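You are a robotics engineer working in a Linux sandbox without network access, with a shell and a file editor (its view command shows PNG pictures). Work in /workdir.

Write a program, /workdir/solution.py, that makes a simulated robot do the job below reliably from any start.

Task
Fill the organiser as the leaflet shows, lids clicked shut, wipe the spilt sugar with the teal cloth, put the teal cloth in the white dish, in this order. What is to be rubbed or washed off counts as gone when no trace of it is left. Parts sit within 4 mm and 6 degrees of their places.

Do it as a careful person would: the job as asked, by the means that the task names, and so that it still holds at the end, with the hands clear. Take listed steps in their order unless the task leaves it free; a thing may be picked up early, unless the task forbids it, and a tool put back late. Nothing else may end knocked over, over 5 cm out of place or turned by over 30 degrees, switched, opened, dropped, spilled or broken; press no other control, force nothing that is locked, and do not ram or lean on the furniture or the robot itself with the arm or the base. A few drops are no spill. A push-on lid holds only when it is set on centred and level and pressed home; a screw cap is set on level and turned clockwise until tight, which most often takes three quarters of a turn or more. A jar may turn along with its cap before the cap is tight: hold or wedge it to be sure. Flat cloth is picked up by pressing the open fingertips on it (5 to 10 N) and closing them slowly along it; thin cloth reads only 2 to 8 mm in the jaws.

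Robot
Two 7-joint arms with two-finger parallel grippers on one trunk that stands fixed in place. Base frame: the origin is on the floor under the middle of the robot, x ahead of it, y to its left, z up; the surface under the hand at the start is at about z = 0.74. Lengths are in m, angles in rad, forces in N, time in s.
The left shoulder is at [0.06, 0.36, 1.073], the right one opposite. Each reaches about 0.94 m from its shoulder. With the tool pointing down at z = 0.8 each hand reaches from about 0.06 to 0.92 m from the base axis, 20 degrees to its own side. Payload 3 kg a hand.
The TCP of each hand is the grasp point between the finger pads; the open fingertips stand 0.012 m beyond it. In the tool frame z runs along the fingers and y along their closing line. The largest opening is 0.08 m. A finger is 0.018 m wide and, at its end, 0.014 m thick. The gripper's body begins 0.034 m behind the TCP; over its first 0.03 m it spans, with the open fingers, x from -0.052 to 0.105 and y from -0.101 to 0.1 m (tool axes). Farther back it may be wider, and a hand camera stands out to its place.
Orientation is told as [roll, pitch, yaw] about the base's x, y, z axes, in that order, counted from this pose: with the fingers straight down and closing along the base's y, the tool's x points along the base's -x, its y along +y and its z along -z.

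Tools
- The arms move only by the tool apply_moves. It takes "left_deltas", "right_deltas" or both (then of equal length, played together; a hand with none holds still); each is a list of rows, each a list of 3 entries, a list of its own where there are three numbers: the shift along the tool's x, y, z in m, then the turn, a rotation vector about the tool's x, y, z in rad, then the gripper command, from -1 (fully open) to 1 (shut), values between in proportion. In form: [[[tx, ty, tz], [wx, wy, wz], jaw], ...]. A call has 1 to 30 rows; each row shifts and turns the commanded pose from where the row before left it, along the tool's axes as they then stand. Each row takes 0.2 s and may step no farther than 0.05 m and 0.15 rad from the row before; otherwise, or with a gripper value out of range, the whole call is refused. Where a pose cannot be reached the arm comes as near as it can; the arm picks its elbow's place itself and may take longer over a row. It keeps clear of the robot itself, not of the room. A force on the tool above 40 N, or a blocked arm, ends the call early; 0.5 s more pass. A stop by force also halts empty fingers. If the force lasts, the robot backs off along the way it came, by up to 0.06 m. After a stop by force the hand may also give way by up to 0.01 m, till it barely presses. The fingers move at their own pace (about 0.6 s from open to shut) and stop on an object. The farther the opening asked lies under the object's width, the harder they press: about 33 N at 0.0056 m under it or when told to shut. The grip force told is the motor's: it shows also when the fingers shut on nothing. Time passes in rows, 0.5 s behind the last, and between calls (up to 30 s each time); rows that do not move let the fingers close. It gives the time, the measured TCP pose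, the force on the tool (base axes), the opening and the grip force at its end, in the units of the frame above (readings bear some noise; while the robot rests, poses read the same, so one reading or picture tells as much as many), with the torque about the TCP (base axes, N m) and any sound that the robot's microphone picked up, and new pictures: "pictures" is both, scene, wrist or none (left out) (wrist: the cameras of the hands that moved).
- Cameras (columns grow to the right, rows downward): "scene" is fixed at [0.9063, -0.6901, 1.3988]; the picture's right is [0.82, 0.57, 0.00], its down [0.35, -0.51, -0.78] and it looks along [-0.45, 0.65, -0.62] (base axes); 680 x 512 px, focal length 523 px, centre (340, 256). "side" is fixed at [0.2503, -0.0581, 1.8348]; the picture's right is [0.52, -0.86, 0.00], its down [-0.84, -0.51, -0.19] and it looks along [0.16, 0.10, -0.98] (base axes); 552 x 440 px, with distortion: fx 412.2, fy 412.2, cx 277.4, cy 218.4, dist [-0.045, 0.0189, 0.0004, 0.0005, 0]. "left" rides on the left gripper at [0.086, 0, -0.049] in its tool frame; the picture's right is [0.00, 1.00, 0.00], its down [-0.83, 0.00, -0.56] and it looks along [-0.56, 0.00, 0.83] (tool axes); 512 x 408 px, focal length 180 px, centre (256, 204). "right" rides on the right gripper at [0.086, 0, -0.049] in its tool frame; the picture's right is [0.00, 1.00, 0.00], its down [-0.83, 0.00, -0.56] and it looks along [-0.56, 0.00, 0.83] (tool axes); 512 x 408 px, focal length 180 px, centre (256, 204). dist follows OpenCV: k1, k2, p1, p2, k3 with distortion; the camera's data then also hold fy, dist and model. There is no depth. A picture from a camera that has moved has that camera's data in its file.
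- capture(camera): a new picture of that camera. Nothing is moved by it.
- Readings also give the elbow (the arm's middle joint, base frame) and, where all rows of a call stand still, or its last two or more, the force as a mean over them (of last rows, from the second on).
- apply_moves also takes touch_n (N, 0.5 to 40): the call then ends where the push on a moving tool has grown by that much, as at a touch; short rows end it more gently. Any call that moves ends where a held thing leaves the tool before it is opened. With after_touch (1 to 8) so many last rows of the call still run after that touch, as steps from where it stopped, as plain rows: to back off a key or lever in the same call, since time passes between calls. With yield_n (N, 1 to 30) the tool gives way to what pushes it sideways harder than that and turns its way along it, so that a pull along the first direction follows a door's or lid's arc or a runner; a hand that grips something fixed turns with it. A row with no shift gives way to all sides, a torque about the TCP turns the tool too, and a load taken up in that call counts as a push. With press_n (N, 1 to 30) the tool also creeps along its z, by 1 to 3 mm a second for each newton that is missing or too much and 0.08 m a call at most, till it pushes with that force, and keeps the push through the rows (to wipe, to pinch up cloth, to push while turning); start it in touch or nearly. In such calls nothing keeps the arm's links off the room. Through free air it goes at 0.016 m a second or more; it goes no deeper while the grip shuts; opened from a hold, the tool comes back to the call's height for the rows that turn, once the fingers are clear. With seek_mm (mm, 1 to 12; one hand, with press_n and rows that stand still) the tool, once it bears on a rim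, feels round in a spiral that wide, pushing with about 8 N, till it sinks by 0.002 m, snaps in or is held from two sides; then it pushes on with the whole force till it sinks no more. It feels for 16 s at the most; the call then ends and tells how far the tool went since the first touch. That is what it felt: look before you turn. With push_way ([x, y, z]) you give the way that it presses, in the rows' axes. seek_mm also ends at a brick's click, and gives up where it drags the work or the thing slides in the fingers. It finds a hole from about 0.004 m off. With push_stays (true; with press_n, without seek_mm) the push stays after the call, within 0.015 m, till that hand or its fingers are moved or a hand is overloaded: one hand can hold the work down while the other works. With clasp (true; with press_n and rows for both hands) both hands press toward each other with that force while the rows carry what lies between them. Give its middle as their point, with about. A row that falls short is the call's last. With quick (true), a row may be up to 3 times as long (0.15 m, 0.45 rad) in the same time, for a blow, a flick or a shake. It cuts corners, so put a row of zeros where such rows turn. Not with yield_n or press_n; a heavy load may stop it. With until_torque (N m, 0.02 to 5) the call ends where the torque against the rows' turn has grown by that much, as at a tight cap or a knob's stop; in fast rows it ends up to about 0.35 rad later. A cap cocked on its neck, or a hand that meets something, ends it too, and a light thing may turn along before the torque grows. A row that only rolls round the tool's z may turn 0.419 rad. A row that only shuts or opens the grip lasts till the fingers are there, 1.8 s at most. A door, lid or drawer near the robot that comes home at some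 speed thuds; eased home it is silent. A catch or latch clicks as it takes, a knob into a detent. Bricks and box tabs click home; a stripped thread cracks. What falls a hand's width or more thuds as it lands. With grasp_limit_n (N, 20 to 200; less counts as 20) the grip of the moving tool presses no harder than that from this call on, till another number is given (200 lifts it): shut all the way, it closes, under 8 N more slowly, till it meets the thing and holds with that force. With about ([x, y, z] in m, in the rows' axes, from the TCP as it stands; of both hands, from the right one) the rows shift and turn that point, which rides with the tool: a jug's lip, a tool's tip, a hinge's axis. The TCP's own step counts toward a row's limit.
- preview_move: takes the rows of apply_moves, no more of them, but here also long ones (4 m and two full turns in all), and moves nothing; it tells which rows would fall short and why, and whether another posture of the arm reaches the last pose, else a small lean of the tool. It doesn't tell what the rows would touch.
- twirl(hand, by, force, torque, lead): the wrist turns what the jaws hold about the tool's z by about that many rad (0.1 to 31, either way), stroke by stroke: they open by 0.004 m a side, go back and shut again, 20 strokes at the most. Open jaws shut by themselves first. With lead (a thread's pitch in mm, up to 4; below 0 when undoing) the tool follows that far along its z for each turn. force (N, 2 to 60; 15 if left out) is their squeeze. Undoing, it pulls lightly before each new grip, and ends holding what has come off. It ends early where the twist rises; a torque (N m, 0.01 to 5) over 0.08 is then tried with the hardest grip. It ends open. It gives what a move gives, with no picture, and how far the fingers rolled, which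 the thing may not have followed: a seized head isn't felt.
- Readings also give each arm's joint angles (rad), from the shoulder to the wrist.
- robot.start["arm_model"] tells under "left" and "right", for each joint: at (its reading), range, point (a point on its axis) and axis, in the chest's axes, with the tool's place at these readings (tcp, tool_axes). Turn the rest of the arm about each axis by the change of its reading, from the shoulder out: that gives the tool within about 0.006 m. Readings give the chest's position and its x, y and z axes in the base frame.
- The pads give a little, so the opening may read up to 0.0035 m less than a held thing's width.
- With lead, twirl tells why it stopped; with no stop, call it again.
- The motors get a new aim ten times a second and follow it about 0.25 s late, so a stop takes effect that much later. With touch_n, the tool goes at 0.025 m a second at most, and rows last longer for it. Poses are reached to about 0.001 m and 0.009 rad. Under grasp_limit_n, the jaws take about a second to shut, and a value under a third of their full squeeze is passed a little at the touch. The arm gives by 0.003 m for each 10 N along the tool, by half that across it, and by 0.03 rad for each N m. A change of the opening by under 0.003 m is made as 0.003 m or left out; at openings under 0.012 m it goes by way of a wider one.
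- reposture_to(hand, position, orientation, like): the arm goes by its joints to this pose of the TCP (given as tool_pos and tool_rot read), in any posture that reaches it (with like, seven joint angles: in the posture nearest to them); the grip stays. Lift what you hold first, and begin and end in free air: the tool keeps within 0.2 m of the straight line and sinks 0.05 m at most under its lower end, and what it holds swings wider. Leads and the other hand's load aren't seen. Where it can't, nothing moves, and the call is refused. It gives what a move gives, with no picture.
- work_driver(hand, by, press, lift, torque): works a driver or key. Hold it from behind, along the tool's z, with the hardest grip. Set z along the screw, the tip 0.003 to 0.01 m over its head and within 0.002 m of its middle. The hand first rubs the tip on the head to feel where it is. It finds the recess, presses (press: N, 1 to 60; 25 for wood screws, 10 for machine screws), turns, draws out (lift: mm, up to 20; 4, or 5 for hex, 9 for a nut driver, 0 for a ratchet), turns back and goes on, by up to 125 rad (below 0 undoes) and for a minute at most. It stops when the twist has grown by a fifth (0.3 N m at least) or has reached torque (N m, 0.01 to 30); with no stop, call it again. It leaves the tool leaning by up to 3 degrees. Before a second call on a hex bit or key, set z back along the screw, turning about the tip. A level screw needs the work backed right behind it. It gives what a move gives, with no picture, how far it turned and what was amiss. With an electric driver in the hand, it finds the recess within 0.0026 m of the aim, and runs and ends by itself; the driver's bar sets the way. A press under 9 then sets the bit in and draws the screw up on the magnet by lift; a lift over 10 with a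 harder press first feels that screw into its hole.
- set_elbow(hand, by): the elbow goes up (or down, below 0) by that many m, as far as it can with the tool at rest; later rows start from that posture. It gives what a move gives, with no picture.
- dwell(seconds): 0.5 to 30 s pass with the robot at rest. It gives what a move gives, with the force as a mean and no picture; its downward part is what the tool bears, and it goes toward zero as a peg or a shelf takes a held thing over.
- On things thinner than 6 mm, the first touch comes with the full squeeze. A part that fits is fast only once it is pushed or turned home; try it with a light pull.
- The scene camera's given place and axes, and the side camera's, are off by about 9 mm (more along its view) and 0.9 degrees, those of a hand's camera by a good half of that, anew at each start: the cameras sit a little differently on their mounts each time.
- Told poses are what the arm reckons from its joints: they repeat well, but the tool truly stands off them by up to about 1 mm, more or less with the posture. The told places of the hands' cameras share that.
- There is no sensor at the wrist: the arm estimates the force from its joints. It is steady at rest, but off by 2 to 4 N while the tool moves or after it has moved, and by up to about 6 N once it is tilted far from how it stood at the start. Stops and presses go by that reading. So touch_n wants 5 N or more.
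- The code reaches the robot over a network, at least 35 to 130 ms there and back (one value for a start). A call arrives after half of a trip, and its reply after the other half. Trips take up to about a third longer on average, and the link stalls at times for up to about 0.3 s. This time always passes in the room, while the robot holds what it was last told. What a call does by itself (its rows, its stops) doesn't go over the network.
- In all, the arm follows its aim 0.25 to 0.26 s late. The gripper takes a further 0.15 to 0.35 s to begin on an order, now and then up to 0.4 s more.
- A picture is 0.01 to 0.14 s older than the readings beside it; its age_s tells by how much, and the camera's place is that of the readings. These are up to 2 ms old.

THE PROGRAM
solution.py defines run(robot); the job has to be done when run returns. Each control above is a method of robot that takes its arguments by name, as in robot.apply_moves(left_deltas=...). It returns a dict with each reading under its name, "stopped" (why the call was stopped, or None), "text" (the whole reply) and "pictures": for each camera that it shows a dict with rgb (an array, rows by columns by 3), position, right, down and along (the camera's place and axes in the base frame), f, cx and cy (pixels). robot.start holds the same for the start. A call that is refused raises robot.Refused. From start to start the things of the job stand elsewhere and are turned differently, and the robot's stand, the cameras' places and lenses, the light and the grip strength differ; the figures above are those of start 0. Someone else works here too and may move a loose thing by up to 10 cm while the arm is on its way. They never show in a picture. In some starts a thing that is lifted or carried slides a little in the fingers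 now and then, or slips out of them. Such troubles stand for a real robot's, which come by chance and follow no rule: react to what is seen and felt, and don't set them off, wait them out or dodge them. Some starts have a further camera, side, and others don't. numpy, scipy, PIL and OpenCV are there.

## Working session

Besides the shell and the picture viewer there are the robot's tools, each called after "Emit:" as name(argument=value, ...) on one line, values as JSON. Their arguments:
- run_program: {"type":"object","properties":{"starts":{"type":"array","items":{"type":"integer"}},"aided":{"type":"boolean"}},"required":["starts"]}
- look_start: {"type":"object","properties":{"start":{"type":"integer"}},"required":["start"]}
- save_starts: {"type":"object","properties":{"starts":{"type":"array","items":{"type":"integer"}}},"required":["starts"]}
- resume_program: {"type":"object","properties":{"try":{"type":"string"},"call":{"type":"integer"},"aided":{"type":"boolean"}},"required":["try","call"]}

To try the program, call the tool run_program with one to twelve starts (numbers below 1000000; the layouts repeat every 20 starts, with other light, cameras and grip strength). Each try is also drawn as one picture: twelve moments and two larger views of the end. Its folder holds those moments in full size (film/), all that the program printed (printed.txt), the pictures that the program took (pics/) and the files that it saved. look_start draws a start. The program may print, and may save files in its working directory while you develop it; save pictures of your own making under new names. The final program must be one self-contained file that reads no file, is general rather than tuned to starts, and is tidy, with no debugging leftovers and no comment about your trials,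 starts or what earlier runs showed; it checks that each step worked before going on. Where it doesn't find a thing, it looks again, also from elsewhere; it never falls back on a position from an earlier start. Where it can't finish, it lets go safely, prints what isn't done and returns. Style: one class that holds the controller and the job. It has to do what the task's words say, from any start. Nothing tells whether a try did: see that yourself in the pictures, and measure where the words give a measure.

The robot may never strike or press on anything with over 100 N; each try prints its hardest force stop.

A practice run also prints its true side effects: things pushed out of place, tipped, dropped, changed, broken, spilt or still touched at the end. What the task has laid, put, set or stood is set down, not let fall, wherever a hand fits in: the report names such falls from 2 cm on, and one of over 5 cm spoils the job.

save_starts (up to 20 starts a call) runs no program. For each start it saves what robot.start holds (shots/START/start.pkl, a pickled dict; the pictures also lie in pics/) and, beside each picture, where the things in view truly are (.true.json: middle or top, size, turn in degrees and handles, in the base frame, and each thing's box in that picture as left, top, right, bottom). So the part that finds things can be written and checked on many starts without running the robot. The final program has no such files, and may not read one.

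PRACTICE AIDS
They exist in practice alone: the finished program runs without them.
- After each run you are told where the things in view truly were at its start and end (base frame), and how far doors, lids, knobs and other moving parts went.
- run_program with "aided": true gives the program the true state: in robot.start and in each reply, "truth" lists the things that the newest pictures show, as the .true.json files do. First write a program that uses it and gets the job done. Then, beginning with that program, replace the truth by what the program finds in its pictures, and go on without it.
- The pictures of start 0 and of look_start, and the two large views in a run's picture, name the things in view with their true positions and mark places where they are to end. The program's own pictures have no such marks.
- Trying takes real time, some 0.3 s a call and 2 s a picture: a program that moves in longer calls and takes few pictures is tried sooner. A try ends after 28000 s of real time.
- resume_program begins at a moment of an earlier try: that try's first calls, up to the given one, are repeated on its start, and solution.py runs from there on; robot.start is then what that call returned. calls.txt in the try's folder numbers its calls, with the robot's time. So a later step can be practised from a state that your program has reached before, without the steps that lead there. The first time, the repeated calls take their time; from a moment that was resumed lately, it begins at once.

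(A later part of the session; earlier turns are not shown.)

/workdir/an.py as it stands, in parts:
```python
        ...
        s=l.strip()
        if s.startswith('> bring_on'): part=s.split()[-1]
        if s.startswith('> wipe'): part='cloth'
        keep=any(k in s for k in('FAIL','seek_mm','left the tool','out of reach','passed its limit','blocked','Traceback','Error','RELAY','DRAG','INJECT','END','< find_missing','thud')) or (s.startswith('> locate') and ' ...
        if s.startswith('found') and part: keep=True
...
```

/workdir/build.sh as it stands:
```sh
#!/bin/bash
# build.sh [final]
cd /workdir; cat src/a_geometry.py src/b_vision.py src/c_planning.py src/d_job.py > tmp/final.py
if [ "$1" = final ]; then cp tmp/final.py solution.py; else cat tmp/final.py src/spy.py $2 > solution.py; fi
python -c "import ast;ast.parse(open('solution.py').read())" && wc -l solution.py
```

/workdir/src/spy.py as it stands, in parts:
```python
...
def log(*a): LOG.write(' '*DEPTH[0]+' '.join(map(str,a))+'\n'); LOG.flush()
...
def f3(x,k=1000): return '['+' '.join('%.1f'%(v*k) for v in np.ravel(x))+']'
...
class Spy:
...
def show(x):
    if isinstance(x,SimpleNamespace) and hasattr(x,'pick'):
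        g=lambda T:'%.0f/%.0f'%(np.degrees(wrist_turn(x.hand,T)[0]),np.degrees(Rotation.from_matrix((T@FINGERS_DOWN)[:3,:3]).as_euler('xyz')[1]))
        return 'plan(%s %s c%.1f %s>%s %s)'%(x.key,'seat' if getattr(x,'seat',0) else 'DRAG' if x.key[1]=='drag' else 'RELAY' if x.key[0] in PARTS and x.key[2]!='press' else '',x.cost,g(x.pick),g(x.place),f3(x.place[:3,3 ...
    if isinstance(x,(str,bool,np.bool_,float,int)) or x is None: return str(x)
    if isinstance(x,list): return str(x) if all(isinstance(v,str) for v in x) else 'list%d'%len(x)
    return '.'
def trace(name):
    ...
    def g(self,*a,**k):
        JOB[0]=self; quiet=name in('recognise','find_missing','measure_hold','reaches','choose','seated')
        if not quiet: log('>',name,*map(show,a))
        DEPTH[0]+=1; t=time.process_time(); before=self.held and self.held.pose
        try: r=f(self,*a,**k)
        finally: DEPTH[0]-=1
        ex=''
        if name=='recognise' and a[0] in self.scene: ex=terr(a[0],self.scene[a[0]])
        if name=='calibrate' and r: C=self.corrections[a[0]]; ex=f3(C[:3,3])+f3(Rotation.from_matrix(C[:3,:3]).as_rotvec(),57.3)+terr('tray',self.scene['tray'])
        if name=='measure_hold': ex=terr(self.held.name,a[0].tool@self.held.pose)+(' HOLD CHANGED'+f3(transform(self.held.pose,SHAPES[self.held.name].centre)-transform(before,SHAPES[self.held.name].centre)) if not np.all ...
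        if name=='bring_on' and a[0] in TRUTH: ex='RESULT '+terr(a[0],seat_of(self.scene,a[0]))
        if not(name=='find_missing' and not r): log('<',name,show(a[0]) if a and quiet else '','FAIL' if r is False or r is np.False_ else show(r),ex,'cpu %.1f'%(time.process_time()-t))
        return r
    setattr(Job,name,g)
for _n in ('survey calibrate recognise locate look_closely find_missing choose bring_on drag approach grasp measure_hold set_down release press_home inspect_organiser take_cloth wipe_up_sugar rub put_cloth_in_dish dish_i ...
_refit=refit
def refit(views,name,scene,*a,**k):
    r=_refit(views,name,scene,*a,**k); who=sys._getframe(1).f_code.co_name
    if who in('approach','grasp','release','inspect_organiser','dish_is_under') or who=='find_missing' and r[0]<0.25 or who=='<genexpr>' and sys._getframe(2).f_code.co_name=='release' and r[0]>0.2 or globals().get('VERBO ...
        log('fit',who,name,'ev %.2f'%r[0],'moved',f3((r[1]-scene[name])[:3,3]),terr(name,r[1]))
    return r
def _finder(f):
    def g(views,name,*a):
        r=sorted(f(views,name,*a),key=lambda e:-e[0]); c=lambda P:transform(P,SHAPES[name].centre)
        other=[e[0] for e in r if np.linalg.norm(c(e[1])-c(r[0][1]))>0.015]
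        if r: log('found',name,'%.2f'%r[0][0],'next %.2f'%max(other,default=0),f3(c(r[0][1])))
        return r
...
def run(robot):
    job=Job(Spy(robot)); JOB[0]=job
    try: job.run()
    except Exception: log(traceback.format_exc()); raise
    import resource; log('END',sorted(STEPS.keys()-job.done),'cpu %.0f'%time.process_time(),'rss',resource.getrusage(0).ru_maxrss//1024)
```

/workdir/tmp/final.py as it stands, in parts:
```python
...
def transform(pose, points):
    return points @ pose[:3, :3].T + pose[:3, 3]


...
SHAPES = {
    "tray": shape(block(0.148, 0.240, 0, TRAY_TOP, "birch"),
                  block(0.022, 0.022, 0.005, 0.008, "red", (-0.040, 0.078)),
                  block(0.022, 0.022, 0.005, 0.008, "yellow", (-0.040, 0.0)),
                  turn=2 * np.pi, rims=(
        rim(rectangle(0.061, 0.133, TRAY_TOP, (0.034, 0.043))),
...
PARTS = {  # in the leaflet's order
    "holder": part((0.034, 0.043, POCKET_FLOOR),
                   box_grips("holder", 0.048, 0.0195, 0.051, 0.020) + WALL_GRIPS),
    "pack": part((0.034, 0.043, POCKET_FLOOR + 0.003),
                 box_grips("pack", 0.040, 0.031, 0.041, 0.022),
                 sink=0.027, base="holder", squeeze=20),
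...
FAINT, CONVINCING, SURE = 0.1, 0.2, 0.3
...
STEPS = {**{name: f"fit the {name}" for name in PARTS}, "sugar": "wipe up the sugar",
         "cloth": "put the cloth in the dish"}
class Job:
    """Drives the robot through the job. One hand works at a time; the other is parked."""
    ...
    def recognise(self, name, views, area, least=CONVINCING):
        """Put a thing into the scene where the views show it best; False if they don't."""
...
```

```bash
cd /workdir && sed -n 331,640p src/d_job.py; cat src/spy.py; cat an.py rp.py
```

```text
                or self.choose(relay_plans(self.scene, self.table, name)))
        if plan is None:
            self.drag(name)
            self.locate(name)
        elif not self.transfer(plan):
            self.penalties[plan.key] += 1
            self.let_go()
            self.locate(name)

    def drag(self, name):
        """Draw a part that can't be taken where it lies a little way into the open."""
        if plan := self.choose(drag_plans(self.scene, self.table, name)):
            self.penalties[plan.key] += 3
            self.openings[self.hand] = 0
            if self.travel(raised(plan.pick, 0.04)):
                if self.lower(self.tool(), raised(plan.pick, -0.012), 0.024):
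                    self.move(shifted(self.tool(), (plan.place - plan.pick)[:3, 3]), pace=0.005,
                              press_n=5)
                self.lift(0.1)

    def transfer(self, plan):
        """Take a part and set it down as planned; False if a step of that failed."""
        name = plan.name
        goal = plan.place @ inverse(plan.pick) @ self.scene[name]
        if not (self.approach(plan) and self.grasp(plan)):
            return False
        self.heard_click = False
        if plan.seat and (base := PARTS[name].base) != "tray":
            goal = shifted(goal, (self.scene[base] - seat_of(self.scene, base))[:3, 3] * (1, 1, 0))
        return self.set_down(goal, PARTS[name].sink * plan.seat) and self.release(goal)

    def approach(self, plan):
        """Bring the open fingers round a part by sight; False if it isn't where it was."""
        name, views = plan.name, []
        in_part = inverse(self.scene[name]) @ plan.pick
        top = transform(self.scene[name], SHAPES[name].points)[:, 2].max()
        low = top + 0.026 - plan.pick[2, 3]
        self.openings[self.hand] = plan.hold.wide
        for go, height in ((self.travel, low + 0.08), (self.move, low)):
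            if not go(raised(self.scene[name] @ in_part, height)):
                return False
            views.append(self.look())
            slack = resting_slack(name, self.scene[name], 0.003)
            score = refit(views[-1:], name, self.scene, slack, (7, 4, 3, 2))[0]
            if score < (CONVINCING if self.searches[name] else SURE):
                return False
            self.scene[name] = refit(views, name, self.scene, slack, (7, 4, 3, 2, 2))[1]
            if self.find_missing(views[-1:], name):
                return False
        return not self.lower(views[-1].tool, self.scene[name] @ in_part, 0)

    def grasp(self, plan):
        """Shut the fingers on a part and measure how it lies in them; False if it doesn't."""
        name = plan.name
        self.set_opening(0, grasp_limit_n=PARTS[name].squeeze)
        if abs(self.width() - plan.hold.width + 0.001) > min(0.005, 0.7 * plan.hold.width):
            self.set_opening(plan.hold.wide)
            return False
        view, look = self.look(), "squeezed pack" if name == "pack" else name
        scene = {look if other == name else other: pose for other, pose in self.scene.items()}
        scene[look] = refit([view], look, scene, resting_slack(name, scene[look], 0.002),
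                            (7, 4, 3, 2, 2))[1]
        seen = refit([view], look, scene, IN_HAND, (3, 2, 2), view.tool)[1]
        self.held = SimpleNamespace(name=name, shape=look, pose=inverse(view.tool) @ scene[look],
                                    seen=inverse(view.tool) @ seen, width=self.width(), hold=plan.hold)
        return True

    def still_holding(self):
        """Whether the load is still in the hand; if not, the hand rises clear of it."""
        if "left the tool" in self.reading["text"]:
            self.note(self.robot.dwell(seconds=1.5))
        if self.held and self.width() < 0.4 * self.held.width:
            name, self.held = self.held.name, None
            self.scene[name] = pose_of((*self.tool()[:2, 3], TABLE))
            self.lift(max(0, TABLE + 0.24 - self.tool()[2, 3]))
        return self.held is not None

    def measure_hold(self, view, gain):
        """Follow a part that has slid in the fingers, or swung, if that fits better by the gain."""
        held = self.held
        scene = {name: pose for name, pose in self.scene.items() if name != held.name}

        def best(swings, slack, axes):
            trials = [raised(view.tool @ pose_of(pitch=swing) @ held.seen, -slide)
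                      for slide in (0, 0.005, 0.011) for swing in swings]
            return max((refit([view], held.shape, {**scene, held.shape: pose}, slack,
                              (8, 5, 3, 2, 2), axes) for pose in trials), key=lambda entry: entry[0])

        kept = view.tool @ held.seen
        fits = [(evidence([view], held.shape, {**scene, held.shape: kept}), kept),
                best([0], (0, 0, 0.003, 0, 0, 0), np.eye(4)), best([0, -0.1, 0.1], IN_HAND, view.tool)]
        (_, pose), _ = max(zip(fits, (1, 1.1, gain)), key=lambda entry: entry[0][0] / entry[1])
        held.pose = inverse(view.tool) @ pose @ inverse(held.seen) @ held.pose
        held.seen = inverse(view.tool) @ pose

    def set_down(self, goal, sink):
        """Lower the held part till it stands at a goal, sunk that deep; False if it doesn't."""
        held = self.held
        for gain in (1.35, 1.1, 1.1):
            there = self.travel(raised(goal @ inverse(held.pose), sink + 0.02))
            if not self.still_holding() or not there:
                return False
            view = self.look_at_tray() if sink else self.look()
            self.measure_hold(view, gain)
            place = goal @ inverse(held.pose)
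            if np.linalg.norm((view.tool - place)[:2, 3]) > 0.006:
                continue
            self.lower(view.tool, raised(place, -0.005), sink + 0.009)
            if self.still_holding() and sink and self.tool()[2, 3] - place[2, 3] > 0.004:
                self.play(deltas([np.eye(4)] * 4, 1), press_n=10, seek_mm=4,
                          push_way=(-self.tool()[2, :3]).tolist())
            if not self.still_holding():
                return False
            if not sink or self.tool()[2, 3] - place[2, 3] < 0.004:
                return True
            self.lift(sink + 0.02)
        return False

    def release(self, goal):
        """Open, make sure that the part has stayed behind, and rise; False if it isn't there."""
        held, start = self.held, self.tool()
        name, self.held = held.name, None
        self.set_opening(held.hold.narrow)
        for twist in (0.12, -0.12, 0.2, None):
            self.move(raised(start, 0.008), pace=0.004)
            view = self.look_at_tray()
            slack = resting_slack(name, goal, 0.001)
            score, self.scene[name] = refit([view], name, {**self.scene, name: goal}, slack)
            higher = max(refit([view], name, {**self.scene, name: raised(goal, height)}, slack)[0]
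                         for height in (0.008, 0.012, 0.017, 0.025, 0.033))
            if higher < score + 0.05 or twist is None:
                break
            self.move(start, pace=0.004)
            self.move(start @ pose_of(yaw=twist), start)
        self.lift(0.05)
        return higher < score + 0.05 and score > CONVINCING

    def let_go(self):
        """Stand whatever is held on a bare part of the table, and open the hand."""
        if self.still_holding():
            held, tool = self.held, self.tool()
            pose = tool @ held.pose
            pose = raised(pose, TABLE - transform(pose, SHAPES[held.shape].points)[:, 2].min())
            middle = transform(pose, SHAPES[held.shape].centre) * (1, 1, 0)
            terrain, body = terrain_of(self.scene, held.name), hand_points(FULL_OPENING)
            places = [shifted(pose, spot * (1, 1, 0) - middle) @ inverse(held.pose) for spot in free_spots(
                terrain, self.table, tool[:3, 3], tool[:3, 3], SHAPES[held.shape].radius, 12)]
            place = min(places, key=lambda place: pose_cost(terrain, self.hand, raised(place, 0.004), body),
                        default=pose @ inverse(held.pose))
            self.travel(raised(place, 0.03))
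            if self.still_holding():
                self.lower(self.tool(), raised(place, -0.02), 0.04)
                self.scene[held.name], self.held = self.tool() @ held.pose, None
                self.set_opening(held.hold.wide)

    def press_home(self, name):
        """Press a seated lid with the fingertips, harder each time; False if it doesn't click."""
        if not self.heard_click and (plan := self.choose(press_plans(self.scene, name))):
            self.penalties[plan.key] += 2
            self.openings[self.hand] = PARTS[name].press
            along = plan.pick[:3, 2]
            way = unit(-along[2] * along - (0, 0, 1))
            for force, pace in PRESSES if self.travel(raised(plan.pick, 0.02)) else ():
                self.move(raised(plan.pick, 0.003), pace=0.008)
                self.move(plan.pick, shifted(plan.pick, 0.02 * way), pace=pace, touch_n=force)
                if self.heard_click:
                    break
            self.lift(0.05)
        if not self.heard_click:
            self.locate(name)
        return self.heard_click

    def inspect_organiser(self):
        """Look at the filled organiser from three sides; gives a part that is amiss, or None."""
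        views = self.look_round(self.scene["tray"][:3, 3])
        for name in list(PARTS)[2:]:
            slack = resting_slack(name, self.scene[name], 0.001)
            if refit(views, name, self.scene, slack)[0] < CONVINCING:
                self.locate(name)
        return self.next_part()

    # ---- the cloth

    def take_cloth(self, goals):
        """Pinch up the cloth with a hand that can bring it to a goal; False if that failed."""
        self.locate("cloth")
        plan = (self.choose(cloth_plans(self.scene, goals))
                or self.choose(cloth_plans(self.scene, self.places_for_both_hands())))
        if plan is None:
            raise RuntimeError("the cloth can't be taken where it lies")
        self.penalties[plan.key] += 0.5
        self.openings[self.hand] = FULL_OPENING
        for height in (0.14, 0.07):
            if not (self.travel if height > 0.1 else self.move)(raised(plan.pick, height)):
                return False
            pose = find_cloth([self.look()], plan.pick[:3, 3], 0.3)
            if pose is None or np.linalg.norm((pose - self.scene["cloth"])[:2, 3]) > 0.025:
                return False
        press = {"press_n": 8} if self.lower(self.tool(), plan.pick, 0.016) else {}
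        self.openings[self.hand] = 0
        closing = [*np.linspace(-1, 1, 13)[1:].tolist(), 1, 1, 1]
        self.play([[[0, 0, 0], [0, 0, 0], jaw] for jaw in closing], grasp_limit_n=200, **press)
        self.lift(0.07)
        if self.width() < 0.003:
            return False
        self.held = SimpleNamespace(name="cloth", shape="gathered cloth", hold=plan.hold,
                                    pose=inverse(plan.hold.pose), width=0.005)
        return True

    def cloth_place(self, goals):
        """A tool pose at which the held cloth lies on one of the goals, or else None."""
        plans = [plan for plan in cloth_plans(self.scene, goals, held=True) if plan.hand == self.hand]
        for plan in plans:
            plan.cost += 2 * (plan.hold is not self.held.hold)
        plan = self.choose(plans)
        return plan and plan.place

    def wipe_up_sugar(self):
        middle = np.append(self.table.mean(axis=0), TABLE)
        searches = itertools.chain([self.look_round(middle)], map(self.overview, OVERVIEW_TURNS))
        spills = (largest_cluster(find_sugar(views, self.scene, self.table, middle, 1.0))
                  for views in searches)
        if (sugar := next((spill for spill in spills if len(spill) > 100), None)) is None:
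            raise RuntimeError("the sugar was not found")
        frame = pose_of(sugar.mean(axis=0), yaw=heading(self.scene["tray"]))
        for _ in range(ATTEMPTS):
            if not (self.held or self.take_cloth([frame])):
                continue
            if (place := self.cloth_place([frame])) is None:
                raise RuntimeError("the sugar is out of reach")
            corners = lanes(terrain_of(self.scene, "cloth"), sugar, frame)
            if not self.rub([shifted(place, corner - frame[:3, 3]) for corner in corners]):
                continue
            views = self.look_from([shifted(place @ pose_of((-0.06, side, 0)), (0, 0, 0.17))
                                    for side in (-0.05, 0.05)])
            others = {name: pose for name, pose in self.scene.items() if name != "cloth"}
            traces = find_sugar(views, others, self.table, frame[:3, 3], 0.26)
            self.still_holding()
            if len(traces) == 0:
                self.done.add("sugar")
                return
            sugar = traces
        raise RuntimeError("the sugar would not come off")

    def rub(self, poses):
        """Press the held cloth on the table and lead it through poses; False if cut short."""
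        done = self.travel(raised(poses[0], 0.05)) and self.lower(self.tool(), poses[0], 0.016)
        if done and self.still_holding():
            level = self.tool()[2, 3] - poses[0][2, 3]
            done = self.move(*(raised(pose, level) for pose in poses[1:]), pace=0.015, press_n=6)
        self.lift(0.08)
        return self.still_holding() and done

    def places_for_both_hands(self):
        return [pose_of(spot) for spot in free_spots(terrain_of(self.scene, "cloth"), self.table,
                                                     BETWEEN_HANDS, BETWEEN_HANDS, 0.08, 1)]

    def put_cloth_in_dish(self):
        for _ in range(ATTEMPTS):
            goals = [self.scene["dish"] @ pose_of(yaw=yaw) for yaw in np.arange(4) * np.pi / 4]
            if not (self.held or self.take_cloth(goals)):
                continue
            if (place := self.cloth_place(goals)) is None:
                if (place := self.cloth_place(self.places_for_both_hands())) is None:
                    break
                self.lay_cloth(place)
            elif self.dish_is_under(place) and self.lay_cloth(place):
                self.done.add("cloth")
                return
        raise RuntimeError("the cloth could not be laid in the dish")

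    def dish_is_under(self, place):
        """Bring the cloth over a place and look whether the dish still stands there."""
        if not self.travel(raised(place, 0.12)) or not self.still_holding():
            return False
        before = self.scene["dish"]
        if refit([self.look()], "dish", self.scene, resting_slack("dish", before, 0.002))[0] < CONVINCING:
            self.locate("dish")
        return np.linalg.norm((self.scene["dish"] - before)[:2, 3]) < 0.01

    def lay_cloth(self, place):
        """Lay the held cloth down and let it go; False if it isn't seen there afterwards."""
        if not self.travel(raised(place, 0.05)) or not self.still_holding():
            return False
        self.lower(self.tool(), raised(place, 0.002), 0.02)
        self.set_opening(0.04)
        self.scene["cloth"], self.held = pose_of((*place[:2, 3], TABLE)), None
        self.lift(0.14)
        pose = find_cloth([self.look()], place[:3, 3], 0.3)
        return pose is not None and np.linalg.norm((pose - place)[:2, 3]) < 0.03


def run(robot):
    Job(robot).run()


# ======================= development only =======================
import pickle, sys, time, traceback, zlib
LOG=open(globals().get('LOGNAME','log.txt'),'w'); DEPTH=[0]; TRUTH={}; JOB=[None]
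def log(*a): LOG.write(' '*DEPTH[0]+' '.join(map(str,a))+'\n'); LOG.flush()
NAMES={'tissue holder':'holder','tissue pack':'pack','tissue cover':'cover','peach flask':'flask','soy sauce cruet':'soy','vinegar cruet':'vinegar','toothpick pot':'pot','toothpick cap':'cap','teal cloth':'cloth','white dish':'dish','leaflet':'leaflet','spilt sugar':'sugar'}
def f3(x,k=1000): return '['+' '.join('%.1f'%(v*k) for v in np.ravel(x))+']'
def terr(name,P):
    t=TRUTH.get(name.replace('squeezed ',''))
    if name=='tray' and 'sugar' in TRUTH: return 'err'+f3(P[:2,3]-TRUTH['sugar']['centre'][:2]-(0.175,0.025))+f3(heading(P),57.3)
    if not t or P is None: return ''
    s='err'+f3(transform(P,SHAPES[name].centre)-t['centre'])
    if SHAPES[name].turn and 'yaw' in t: s+=f3(wrapped(heading(P)-np.radians(t['yaw']+90*(name=='leaflet')),SHAPES[name].turn),57.3)
    tilt=np.degrees(np.arccos(np.clip(P[2,2],-1,1)))
    if name!='leaflet' and (tilt>1 or (t.get('tilt') or 0)>1): s+=' tilt %.0f/%s'%(tilt,t.get('tilt'))
    return s
class Spy:
    def __init__(s,robot):
        s.r=robot; s.Refused=robot.Refused; s.n=0; s.pics=0; s.rec=open('rec.pkl','wb') if not globals().get('REPLAY') else None; s.start=robot.start; s.note('start',{},robot.start)
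    def note(s,name,k,r):
        if s.rec:
            d={a:b for a,b in r.items() if a!='arm_model'}
            d['pictures']={c:{**p,'rgb':cv2.imencode('.png',p['rgb'])[1]} for c,p in (r.get('pictures') or {}).items() if name!='start'}
            pickle.dump((name,k,d),s.rec); s.rec.flush()
        held=JOB[0] and JOB[0].held and JOB[0].held.name
        for t in r.get('truth') or []:
            if 'centre' not in t or t['name'] not in NAMES: continue
            n=NAMES[t['name']]; old=TRUTH.get(n); TRUTH[n]=t
            if old and n!=held and np.linalg.norm(np.subtract(old['centre'],t['centre']))>0.004: log('MOVED',n,old['centre'],t['centre'],t.get('tilt'))
    def __getattr__(s,name):
        def call(**k):
            s.n+=1; r=getattr(s.r,name)(**k); s.note(name,k,r); h=JOB[0].hand
            opt={a:(b if not isinstance(b,list) else len(b)) for a,b in k.items()}
            if name=='capture': log('#%d pic %d'%(s.n,s.pics),h); s.pics+=1
            elif name=='preview_move':
                if 'fall short' in r['text']: log('#%d preview'%s.n,r['text'][:170].replace('\n',' '))
            else:
                ex=[x[:200] for x in r['text'].split('\n') if not x.startswith(('left_','right_','clock','chest','left joints','right joints','stops so far')) and 'changed by as much' not in x]
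                log('#%d'%s.n,name if name!='apply_moves' else '',*['%s=%s'%(a.replace('_deltas',''),b) for a,b in opt.items()],'t',r['clock'],f3(r[h+'_tool_pos']),f3(r[h+'_tool_rot'],57.3),'F',f3(r[h+'_wrist_force'],1),'w',r[h+'_grip_width'],'q3 %.2f'%r[h+'_joint angles'][2],'STOP' if r['stopped'] else '',ex or '')
            return r
        return call
def show(x):
    if isinstance(x,SimpleNamespace) and hasattr(x,'pick'):
        g=lambda T:'%.0f/%.0f'%(np.degrees(wrist_turn(x.hand,T)[0]),np.degrees(Rotation.from_matrix((T@FINGERS_DOWN)[:3,:3]).as_euler('xyz')[1]))
        return 'plan(%s %s c%.1f %s>%s %s)'%(x.key,'seat' if getattr(x,'seat',0) else 'RELAY' if x.key[0] in PARTS and x.key[2]!='press' else '',x.cost,g(x.pick),g(x.place),f3(x.place[:3,3]))
    if isinstance(x,(str,bool,np.bool_,float,int)) or x is None: return str(x)
    if isinstance(x,list): return str(x) if all(isinstance(v,str) for v in x) else 'list%d'%len(x)
    return '.'
def trace(name):
    f=getattr(Job,name)
    def g(self,*a,**k):
        JOB[0]=self; quiet=name in('recognise','missing_from','measure_hold','reaches','choose','seated')
        if not quiet: log('>',name,*map(show,a))
        DEPTH[0]+=1; t=time.process_time(); before=self.held and self.held.pose
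        try: r=f(self,*a,**k)
        finally: DEPTH[0]-=1
        ex=''
        if name=='recognise' and a[0] in self.scene: ex=terr(a[0],self.scene[a[0]])
        if name=='calibrate' and r: C=self.corrections[a[0]]; ex=f3(C[:3,3])+f3(Rotation.from_matrix(C[:3,:3]).as_rotvec(),57.3)+terr('tray',self.scene['tray'])
        if name=='measure_hold': ex=terr(self.held.name,a[0].tool@self.held.pose)+(' HOLD CHANGED'+f3(transform(self.held.pose,SHAPES[self.held.name].centre)-transform(before,SHAPES[self.held.name].centre)) if before is not self.held.pose else '')
        if name=='fit_part' and a[0] in TRUTH: ex='RESULT '+terr(a[0],seat_of(self.scene,a[0]))
        if not(name=='missing_from' and not r): log('<',name,show(a[0]) if a and quiet else '','FAIL' if r is False or r is np.False_ else show(r),ex,'cpu %.1f'%(time.process_time()-t))
        return r
    setattr(Job,name,g)
for _n in ('survey calibrate recognise locate missing_from choose fit_part approach grasp measure_hold set_down release press_home inspect_organiser take_cloth wipe_up_sugar rub put_cloth_in_dish dish_is_under lay_cloth let_go').split(): trace(_n)
_refit=refit
def refit(views,name,scene,*a,**k):
    r=_refit(views,name,scene,*a,**k); who=sys._getframe(1).f_code.co_name
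    if who in('approach','grasp','release','inspect_organiser','dish_is_under') or who=='missing_from' and r[0]<0.2 or globals().get('VERBOSE'):
        log('fit',who,name,'ev %.2f'%r[0],'moved',f3((r[1]-scene[name])[:3,3]),terr(name,r[1]))
    return r
def _finder(f):
    def g(views,volume,name,*a):
        r=sorted(f(views,volume,name,*a),key=lambda e:-e[0]); c=lambda P:transform(P,SHAPES[name].centre)
        other=[e[0] for e in r if np.linalg.norm(c(e[1])-c(r[0][1]))>0.015]
        if r: log('found',name,'%.2f'%r[0][0],'next %.2f'%max(other,default=0),f3(c(r[0][1])))
        return r
    return g
find_standing=_finder(find_standing); find_fallen=_finder(find_fallen); Job.recognise.__closure__[0].cell_contents.__defaults__=(find_standing,CONVINCING)
_sugar=find_sugar
def find_sugar(*a):
    r=_sugar(*a); log('sugar',len(r),f3(r.min(0)[:2])+f3(r.max(0)[:2]) if len(r) else '',TRUTH.get('sugar',{}).get('centre')); return r
def run(robot):
    job=Job(Spy(robot)); JOB[0]=job
    try: job.run()
    except Exception: log(traceback.format_exc()); raise
    log('END',job.left_to_do,'cpu %.0f'%time.process_time())
import sys,glob,re
for pat in sys.argv[1:]:
  for d in sorted(glob.glob(f'runs/{pat}*')):
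    print('==',d[5:],open(d+'/printed.txt').read().strip()[:150]); part=''; npre=0
    for l in open(d+'/log.txt'):
        s=l.strip()
        if s.startswith('> fit_part'): part=s.split()[-1]
        if s.startswith('> wipe'): part='cloth'
        keep=any(k in s for k in('FAIL','seek_mm','left the tool','out of reach','passed its limit','blocked','Traceback','Error','RELAY','missing_from  [','thud')) or (s.startswith('> locate') and 'cloth' not in s) or (s.startswith('MOVED') and 'cloth' not in s)
        if s.startswith('found') and part: keep=True
        if s.startswith('< recognise') and part and 'cloth' not in s: keep=True
        if s.startswith('sugar') and not(s.startswith('sugar 0') or int(s.split()[1])>2500): keep=True
        if 'HOLD CHANGED' in s and max(abs(float(x)) for x in re.findall(r'CHANGED\[(.*?)\]',s)[0].split())>1.5: keep=True
        m=re.search(r'err\[(.*?)\]',s)
        if m and ('measure_hold' in s or 'RESULT' in s) and max(abs(float(x)) for x in m[1].split())>2: keep=True
        if 'preview' in s: npre+=1
        if keep: print('  ',part,'|',re.sub(r' cpu [\d.]+','',s)[:210])
    if npre: print('   previews refused',npre)
import os,sys,glob,pickle,time
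exec(''.join(open(f'src/{f}.py').read() for f in('a_geometry','b_vision','c_planning','d_job')))
from dev import save,grid
from data import NAMES
np.set_printoptions(suppress=True,precision=2,linewidth=200)
def vec(P): return np.r_[P[:3,3]*1000,np.degrees(Rotation.from_matrix(P[:3,:3]).as_rotvec())]
def draw(v,scene,names=None,k=2,crop=None):
    im=cv2.resize(np.clip(v.image*(0.6+0.4*v.clear[...,None])*1.2,0,255).astype(np.uint8),None,fx=k,fy=k,interpolation=cv2.INTER_CUBIC)
    for n in (scene if names is None else names):
        e,ch=visible_edges(v,n,scene)
        for p,c in zip(project(v,transform(scene[n],e[:,0])),ch): cv2.circle(im,tuple(np.round(((p+0.5)*k-0.5)*16).astype(int)),8,(0,255,0) if c>=0 else (255,0,255),-1,cv2.LINE_AA,4)
    if crop:
        p=project(v,transform(scene[crop[0]],SHAPES[crop[0]].centre)); im=cv2.getRectSubPix(im,(crop[1],crop[2]),tuple(float(x) for x in np.clip(p*k,0,(512*k,408*k))))
    return im
class Run:
    def __init__(s,name):
        s.dir=glob.glob(f'runs/{name}')[0]; s.calls=[]; s.pics=[]; truth={}; last=None
        with open(s.dir+'/rec.pkl','rb') as f:
            while True:
                try: c=pickle.load(f)
                except EOFError: break
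                s.calls.append(c)
                truth={**truth,**{NAMES[t['name']]:t for t in c[2].get('truth') or [] if 'centre' in t and t['name'] in NAMES}}
                if 'left_tool_pos' in c[2]: last=c[2]
                if c[0]=='capture': s.pics.append(SimpleNamespace(hand=c[1]['camera'],pic=c[2]['pictures'][c[1]['camera']],truth=truth,reading=last,call=len(s.calls)-1))
        cache=s.dir+'/survey.pkl'
        if not os.path.exists(cache):
            j=Job(s.robot()); j.survey(); pickle.dump((j.corrections,j.scene,j.table,j.table_colours),open(cache,'wb'))
        s.corr,s.scene0,s.table,s.colours=pickle.load(open(cache,'rb'))
    def picture(s,p): return {**p,'rgb':cv2.imdecode(p['rgb'],1)}
    def robot(s):
        it=iter(s.calls[1:]); run=s
        class R:
            Refused=KeyError; start=s.calls[0][2]
            def __getattr__(r,name):
                def call(**k):
                    while True:
                        n,_,d=next(it)
                        if n==name: return {**d,'pictures':{c:run.picture(p) for c,p in d['pictures'].items()}}
                return call
        return R()
    def rgb(s,i): return s.picture(s.pics[i].pic)['rgb']
    def view(s,i):
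        p=s.pics[i]; pic=s.picture(p.pic); c=np.array(s.colours[p.hand]); t=table_colour(pic['rgb'])
        return make_view(p.hand,pic,np.median(c/c[:,1:2],0)*(t if t is not None else c[-1])[1],p.reading[p.hand+'_grip_width'],s.corr[p.hand])
    def scene(s,i):
        out=dict(s.scene0)
        for n,t in s.pics[i].truth.items():
            if n in PARTS or n=='dish':
                if (t.get('tilt') or 0)<3: out[n]=pose_of((*t['centre'][:2],t['centre'][2]-t['size'][2]/2),yaw=np.radians(t.get('yaw',0)))
                else: out.pop(n,None)
        return out
```

```bash
cd /workdir && python - <<'EOF'
s=open('src/spy.py').read()
s=s.replace("quiet=name in('recognise','missing_from','measure_hold','reaches','choose','seated')","quiet=name in('recognise','find_missing','measure_hold','reaches','choose','seated')")
s=s.replace("if name=='fit_part' and a[0] in TRUTH","if name=='bring_on' and a[0] in TRUTH")
s=s.replace("if not(name=='missing_from' and not r): log('<',name,show(a[0]) if a and quiet else ''","if not(name=='find_missing' and not r): log('<',name,show(a[0]) if a and quiet else ''")
s=s.replace("'survey calibrate recognise locate missing_from choose fit_part approach","'survey calibrate recognise locate look_closely find_missing choose bring_on drag approach")
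s=s.replace("or who=='missing_from' and r[0]<0.2","or who=='find_missing' and r[0]<0.25 or who=='<genexpr>' and sys._getframe(2).f_code.co_name=='release' and r[0]>0.2")
s=s.replace("""    def g(views,volume,name,*a):
        r=sorted(f(views,volume,name,*a),key=lambda e:-e[0]);""","""    def g(views,name,*a):
        r=sorted(f(views,name,*a),key=lambda e:-e[0]);""")
s=s.replace("; Job.recognise.__closure__[0].cell_contents.__defaults__=(find_standing,CONVINCING)","")
s=s.replace("log('END',job.left_to_do,'cpu %.0f'%time.process_time())","import resource; log('END',sorted(STEPS.keys()-job.done),'cpu %.0f'%time.process_time(),'rss',resource.getrusage(0).ru_maxrss//1024)")
s=s.replace("(' HOLD CHANGED'+f3(transform(self.held.pose,SHAPES[self.held.name].centre)-transform(before,SHAPES[self.held.name].centre)) if before is not self.held.pose else '')","(' HOLD CHANGED'+f3(transform(self.held.pose,SHAPES[self.held.name].centre)-transform(before,SHAPES[self.held.name].centre)) if not np.allclose(before,self.held.pose) else '')")
s=s.replace("'RELAY' if x.key[0] in PARTS and x.key[2]!='press' else ''","'DRAG' if x.key[1]=='drag' else 'RELAY' if x.key[0] in PARTS and x.key[2]!='press' else ''")
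open('src/spy.py','w').write(s)
s=open('an.py').read()
s=s.replace("> fit_part","> bring_on").replace("missing_from  [","< find_missing").replace("'RELAY',","'RELAY','DRAG','INJECT','END',")
open('an.py','w').write(s)
EOF
./build.sh; cat tmp/e1.py; cat tp1.py; cat tmp/s1.py; ls runs; ls tmp | head -100
```

```text
1915 solution.py
exec(open('rp.py').read())
import collections,re
res=collections.defaultdict(list); pix=collections.defaultdict(list)
for d in sorted(glob.glob('runs/02[013]*'))[int(sys.argv[1])::2]:
    if d.endswith('023_start2'): continue
    R=Run(d[5:])
    for i in range(0,len(R.pics)):
        p=R.pics[i]
        if p.reading[p.hand+'_grip_force']>10 or i%2: continue
        v=R.view(i); sc=R.scene(i); sc.pop('cloth',None)
        for n in list(PARTS)+['dish']:
            if n not in sc: continue
            P=sc[n]; dist=np.linalg.norm(P[:3,3]-v.pose[:3,3])
            pts=transform(P,SHAPES[n].points[::20]); others={o:q for o,q in sc.items() if o!=n}
            if dist>0.5 or in_sight(v,pts,others).mean()<0.8: continue
            s2=fit_scene([v],sc,{n:resting_slack(n,P,0.001)},(3,2))[0]
            res[n].append((agreement([v],n,s2)[0],colouring([v],n,s2),dist,d[5:],i))
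            for piece in SHAPES[n].solids:
                if piece.colour:
                    q=transform(s2[n],piece.points[:150]); f=(piece.normals[:150]@s2[n][:3,:3].T*unit(v.pose[:3,3]-q)).sum(1)
                    q=q[(f>0.35)&in_sight(v,q,s2,own=n)]
                    if len(q): pix[n,piece.colour].append((d[5:],sample(v.image,project(v,q)[None])[0]))
pickle.dump((dict(res),dict(pix)),open(f'tmp/e1_{sys.argv[1]}.pkl','wb'))
from vt import *
import json
def layout(k):
    tr={}
    for f in sorted(glob.glob(f'shots/{k}/pics/*.true.json')):
        d=json.load(open(f)); d=d if isinstance(d,list) else d.get('things',d)
        for t in d:
            if t['name'] in NAMES and 'centre' in t: tr[NAMES[t['name']]]=t
    sc=tposes({'truth':tr}); x,y=sc['tray'][:2,3]
    x0=x-0.3; table=np.array([(x0,y-0.6),(x0,y+0.6),(x0+0.7,y+0.6),(x0+0.7,y-0.6)])
    return sc,table
def show(p):
    f=lambda T:'%.2f/%.0f'%(wrist_turn(p.hand,T)[0],np.degrees(Rotation.from_matrix((T@FINGERS_DOWN)[:3,:3]).as_euler('xyz')[1]))
    return '%s %s c%.1f g%.1f %s>%s'%(p.name,p.hand[0],p.cost,p.hold.cost,f(p.pick),f(p.place))
if __name__=='__main__':
  for k in map(int,sys.argv[1:]):
    sc,table=layout(k); t0=time.time(); out=[]
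    for n in PARTS:
        pl=seat_plans(sc,n)
        if not pl:
            pl=relay_plans(sc,table,n)
            if pl: p=min(pl,key=lambda p:p.cost); out.append('RELAY '+show(p)+str(p.place[:2,3]))
            else: out.append('NOPLAN '+n)
        else:
            p=min(pl,key=lambda p:p.cost)
            if p.cost>2: out.append(show(p))
        sc[n]=seat_of(sc,n)
    print(k,len(sc),'%.0fs'%(time.time()-t0),' | '.join(out),flush=True)
# offline survey on recorded runs
exec(open('rp.py').read())
import resource
_fs=find_standing; OUT={}
def find_standing(views,name,*a):
    r=sorted(_fs(views,name,*a),key=lambda e:-e[0]); c=lambda P:transform(P,SHAPES[name].centre)
    if r: OUT[name]=(r[0][0],max([e[0] for e in r if np.linalg.norm(c(e[1])-c(r[0][1]))>0.015],default=0))
    return r
for d in sorted(glob.glob('runs/02[013]*'))[int(sys.argv[1])::2]:
    if d.endswith('023_start2'): continue
    os.path.exists(d+'/survey.pkl') and os.remove(d+'/survey.pkl')
    t=time.process_time(); R=Run(d[5:]); tr=R.scene(18)
    err={n:np.linalg.norm((R.scene0[n]-tr[n])[:2,3])*1000 for n in tr}
    print(d[5:].replace('start',''),' '.join('%s %.0f/%.0f%s'%(n[:3],100*a,100*b,'(%.0f!)'%err[n] if err[n]>1.8 else '') for n,(a,b) in OUT.items()),np.round(np.r_[R.table.min(0),R.table.max(0)],2),'%.0fs'%(time.process_time()-t),flush=True)
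print(resource.getrusage(0).ru_maxrss/1000)
002_start0
003_start0
004_start0
005_start0
006_start0
007_start0
008_start0
009_start0
010_start1
010_start10
010_start2
011_start1
011_start10
011_start6
012_start23
012_start24
012_start25
012_start27
012_start28
012_start29
012_start31
012_start32
013_start32
014_start32
015_start32
016_start32
017_start32
018_start32
019_start32
020_start0
021_start1
021_start10
021_start23
021_start24
021_start32
021_start6
022_start3
023_start11
023_start13
023_start14
023_start15
023_start16
023_start17
023_start19
023_start2
023_start5
023_start7
023_start8
023_start9
a.png
b.png
cal0l.npy
cal0r.npy
cal_010_start1_left.npy
cal_010_start1_right.npy
cal_010_start2_left.npy
cal_010_start2_right.npy
cal_011_start10_left.npy
cal_011_start10_right.npy
cal_011_start1_left.npy
cal_011_start1_right.npy
cal_011_start6_left.npy
cal_011_start6_right.npy
cal_012_start23_left.npy
cal_012_start23_right.npy
cal_012_start24_left.npy
cal_012_start24_right.npy
cal_012_start25_left.npy
cal_012_start25_right.npy
cal_012_start27_left.npy
cal_012_start27_right.npy
cal_012_start28_left.npy
cal_012_start28_right.npy
cal_012_start29_left.npy
cal_012_start29_right.npy
cal_012_start31_left.npy
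cal_012_start31_right.npy
cal_012_start32_left.npy
cal_012_start32_right.npy
col.pkl
e1.py
e1_0.pkl
e1_1.pkl
e2.py
e3.py
e4.py
f1.txt
f2.txt
fallback_022.py
final.py
o0
o1
ref.pkl
s1.py
s2.py
scene0.png
scene12.png
scene18.png
scene6.png
src_022
t3.py
t4.py
traycal.pkl
```

```bash
cd /workdir && head -30 vt.py; (python tp1.py 0 1 2 3 4 5 6 7 8 9 > tmp/p0.txt 2>&1 & python tp1.py 10 11 12 13 14 15 16 17 18 19 > tmp/p1.txt 2>&1; wait); cat tmp/p0.txt tmp/p1.txt
```

```text
import time
exec(open('src/a_geometry.py').read()+open('src/b_vision.py').read()+open('src/c_planning.py').read())
from data import *
def tposes(c):
    out={}
    for n,t in c['truth'].items():
        if n=='sugar': out['tray']=pose_of((t['centre'][0]+0.175,t['centre'][1]+0.025,0.74))
        elif t.get('tilt',0)<2: out[n]=pose_of((*t['centre'][:2],t.get('foot_top_z',[0.74])[0] if n not in('leaflet','cloth') else 0.74),yaw=np.radians(t.get('yaw',0)+(90 if n=='leaflet' else 0)))
    return out
def mkviews(S,idx,corr=None):
    W={h:np.median([(w:=table_colour(c['rgb']))/w[1] for c in S[:16] if c['cam']==h],0) for h in HANDS}
    return [make_view(S[i]['cam'],S[i],W[S[i]['cam']]*table_colour(S[i]['rgb'])[1],S[i]['state'][S[i]['cam']+'_grip_width'],corr and corr[S[i]['cam']]) for i in idx]
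def draw(v,scene,names=None,k=2,crop=None):
    im=cv2.resize(np.clip(v.image*(0.6+0.4*v.clear[...,None])*1.2,0,255).astype(np.uint8),None,fx=k,fy=k,interpolation=cv2.INTER_CUBIC)
    for n in names or scene:
        e,ch=visible_edges(v,n,scene)
        for p,c in zip(project(v,transform(scene[n],e[:,0])),ch): cv2.circle(im,tuple(np.round(((p+0.5)*k-0.5)*16).astype(int)),8,(0,255,0) if c>=0 else (255,0,255),-1,cv2.LINE_AA,4)
    if crop:
        p=project(v,transform(scene[crop[0]],SHAPES[crop[0]].centre)); im=cv2.getRectSubPix(im,(crop[1],crop[2]),tuple(float(x) for x in np.clip(p*k,0,(512*k,408*k))))
    return im
def vec(P): return np.r_[P[:3,3]*1000,np.degrees(Rotation.from_matrix(P[:3,:3]).as_rotvec())]
np.set_printoptions(suppress=True,precision=2,linewidth=200)
def fit_pose(V,n,sc,slack,reaches=(7,4,3,2,2)): return fit_scene(V,sc,{n:slack},reaches)[0][n]
def tpose(t,n): return pose_of((*t['centre'][:2],t['centre'][2]-t['size'][2]/2),yaw=np.radians(t['yaw']))
def tex(run): return {h:small_motion(cal(run,h)[:6]) for h in HANDS}
0 12 4s 
1 11 3s pot r c2.7 g0.0 1.01/18>2.27/18
2 12 4s cap r c2.4 g0.0 -0.21/9>2.44/9
3 12 4s 
4 11 4s pot r c2.9 g0.0 0.82/18>2.27/18
5 11 3s pot r c2.5 g0.0 1.17/-27>0.70/-27
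6 10 3s pot r c2.7 g0.0 1.17/-27>0.70/-27
7 11 4s 
8 12 4s 
9 12 4s 
10 12 4s holder l c2.9 g2.5 -0.66/0>-1.57/0 | pack r c4.0 g1.5 -0.42/9>1.57/9 | cover r c3.8 g1.5 1.82/9>1.57/9
11 11 3s 
12 12 4s 
13 11 3s pot r c2.6 g0.0 1.40/-27>0.70/-27
14 12 4s pot l c2.6 g0.0 -3.94/36>-2.62/36
15 11 4s 
16 11 4s cap l c2.1 g0.0 -1.62/9>-2.62/9
17 12 4s holder l c2.4 g0.0 -2.48/-9>-1.57/-9 | pack l c3.2 g1.5 -0.02/18>-1.57/18
18 12 4s 
19 12 4s holder l c2.0 g1.5 -1.38/9>-1.57/9 | pack l c2.7 g1.5 -0.31/27>-1.57/27
```

```bash
cd /workdir && grep -n "pic\|locate\|left the tool\|MOVED" runs/021_start32/log.txt | sed -n 25,110p | cut -c1-170
```

```text
117:  #66 pic 24 left
124:  #69 pic 25 left
129:  #71 pic 26 left
136:  #75 pic 27 left
146:  #80 pic 28 left
150:  #82 pic 29 left
157:  #85 pic 30 left
161:  #86  left=18 t 183.9 [656.0 67.1 849.5] [0.2 1.0 -90.1] F [0.9 0.5 1.2] w 0.0329 q3 -0.31 STOP ['stopped in row 18 (left hand): the held thing left the tool; the co
166: > locate cover
167:  MOVED cover [0.659, 0.105, 0.862] [0.659, 0.11, 0.864] 82
169:  #89 pic 31 left
170:  MOVED cover [0.66, 0.11, 0.864] [0.654, 0.105, 0.863] 86
172:  #91 pic 32 left
173:  MOVED cover [0.654, 0.105, 0.863] [0.651, 0.101, 0.861] 90
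175:  #93 pic 33 left
178: < locate  None  cpu 3.2
185:  #100 pic 34 left
190: > locate cover
192:  #102 pic 35 left
194:  #104 pic 36 left
196:  #106 pic 37 left
200:  #108 pic 38 left
202:  #110 pic 39 left
204:  #112 pic 40 left
206:  #114 pic 41 left
209:  #117 pic 42 right
211:  #119 pic 43 right
213:  #121 pic 44 right
215:  #123 pic 45 right
221:  #127 pic 46 right
223:  #129 pic 47 right
225:  #131 pic 48 right
228: < locate  None  cpu 16.6
234:  #137 pic 49 left
239: > locate cover
241:  #139 pic 50 left
243:  #141 pic 51 left
245:  #143 pic 52 left
248: < locate  None  cpu 3.5
252:  #147 pic 53 left
260: > locate cover
263:  #151 pic 54 left
265:  #153 pic 55 left
267:  #155 pic 56 left
270: < locate  None  cpu 3.4
275:  #160 pic 57 left
279:  #162 pic 58 left
285:  MOVED cover [0.651, 0.1, 0.861] [0.448, 0.098, 0.762] 180
287:  #165 pic 59 left
292:  #167 pic 60 left
298:  #172 pic 61 left
304:  #177 pic 62 left
312:  #182 pic 63 left
320:  MOVED cover [0.653, 0.068, 0.817] [0.658, 0.069, 0.817] 179
331:  MOVED cover [0.657, 0.07, 0.815] [0.657, 0.07, 0.866] 180
333:   MOVED cover [0.657, 0.07, 0.866] [0.338, 0.58, 1.093] 180
```

```bash
cd /workdir && for r in 021_start6 023_start14 023_start16; do echo == $r; grep -A14 "left the tool" runs/$r/log.txt | grep "pic\|locate\|left the tool\|MOVED" | cut -c1-150; done
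```

```text
== 021_start6
== 023_start14
  #128  right=20 t 248.6 [731.2 -190.2 858.5] [0.3 -9.1 119.9] F [-0.9 -0.6 -0.8] w 0.0 q3 0.55 STOP ['stopped in row 4 (right hand): the held thing l
 > locate soy
  #131 pic 41 right
  #133 pic 42 right
  #135 pic 43 right
 < locate  None  cpu 3.1
== 023_start16
  #141  left=15 t 253.8 [418.7 -115.0 839.6] [0.0 0.0 -89.8] F [1.8 -0.1 -0.6] w 0.0 q3 -0.04 STOP ['stopped in row 5 (left hand): the held thing left
 > locate vinegar
  #144 pic 46 left
  #146 pic 47 left
  #148 pic 48 left
 < locate  None  cpu 3.0
```

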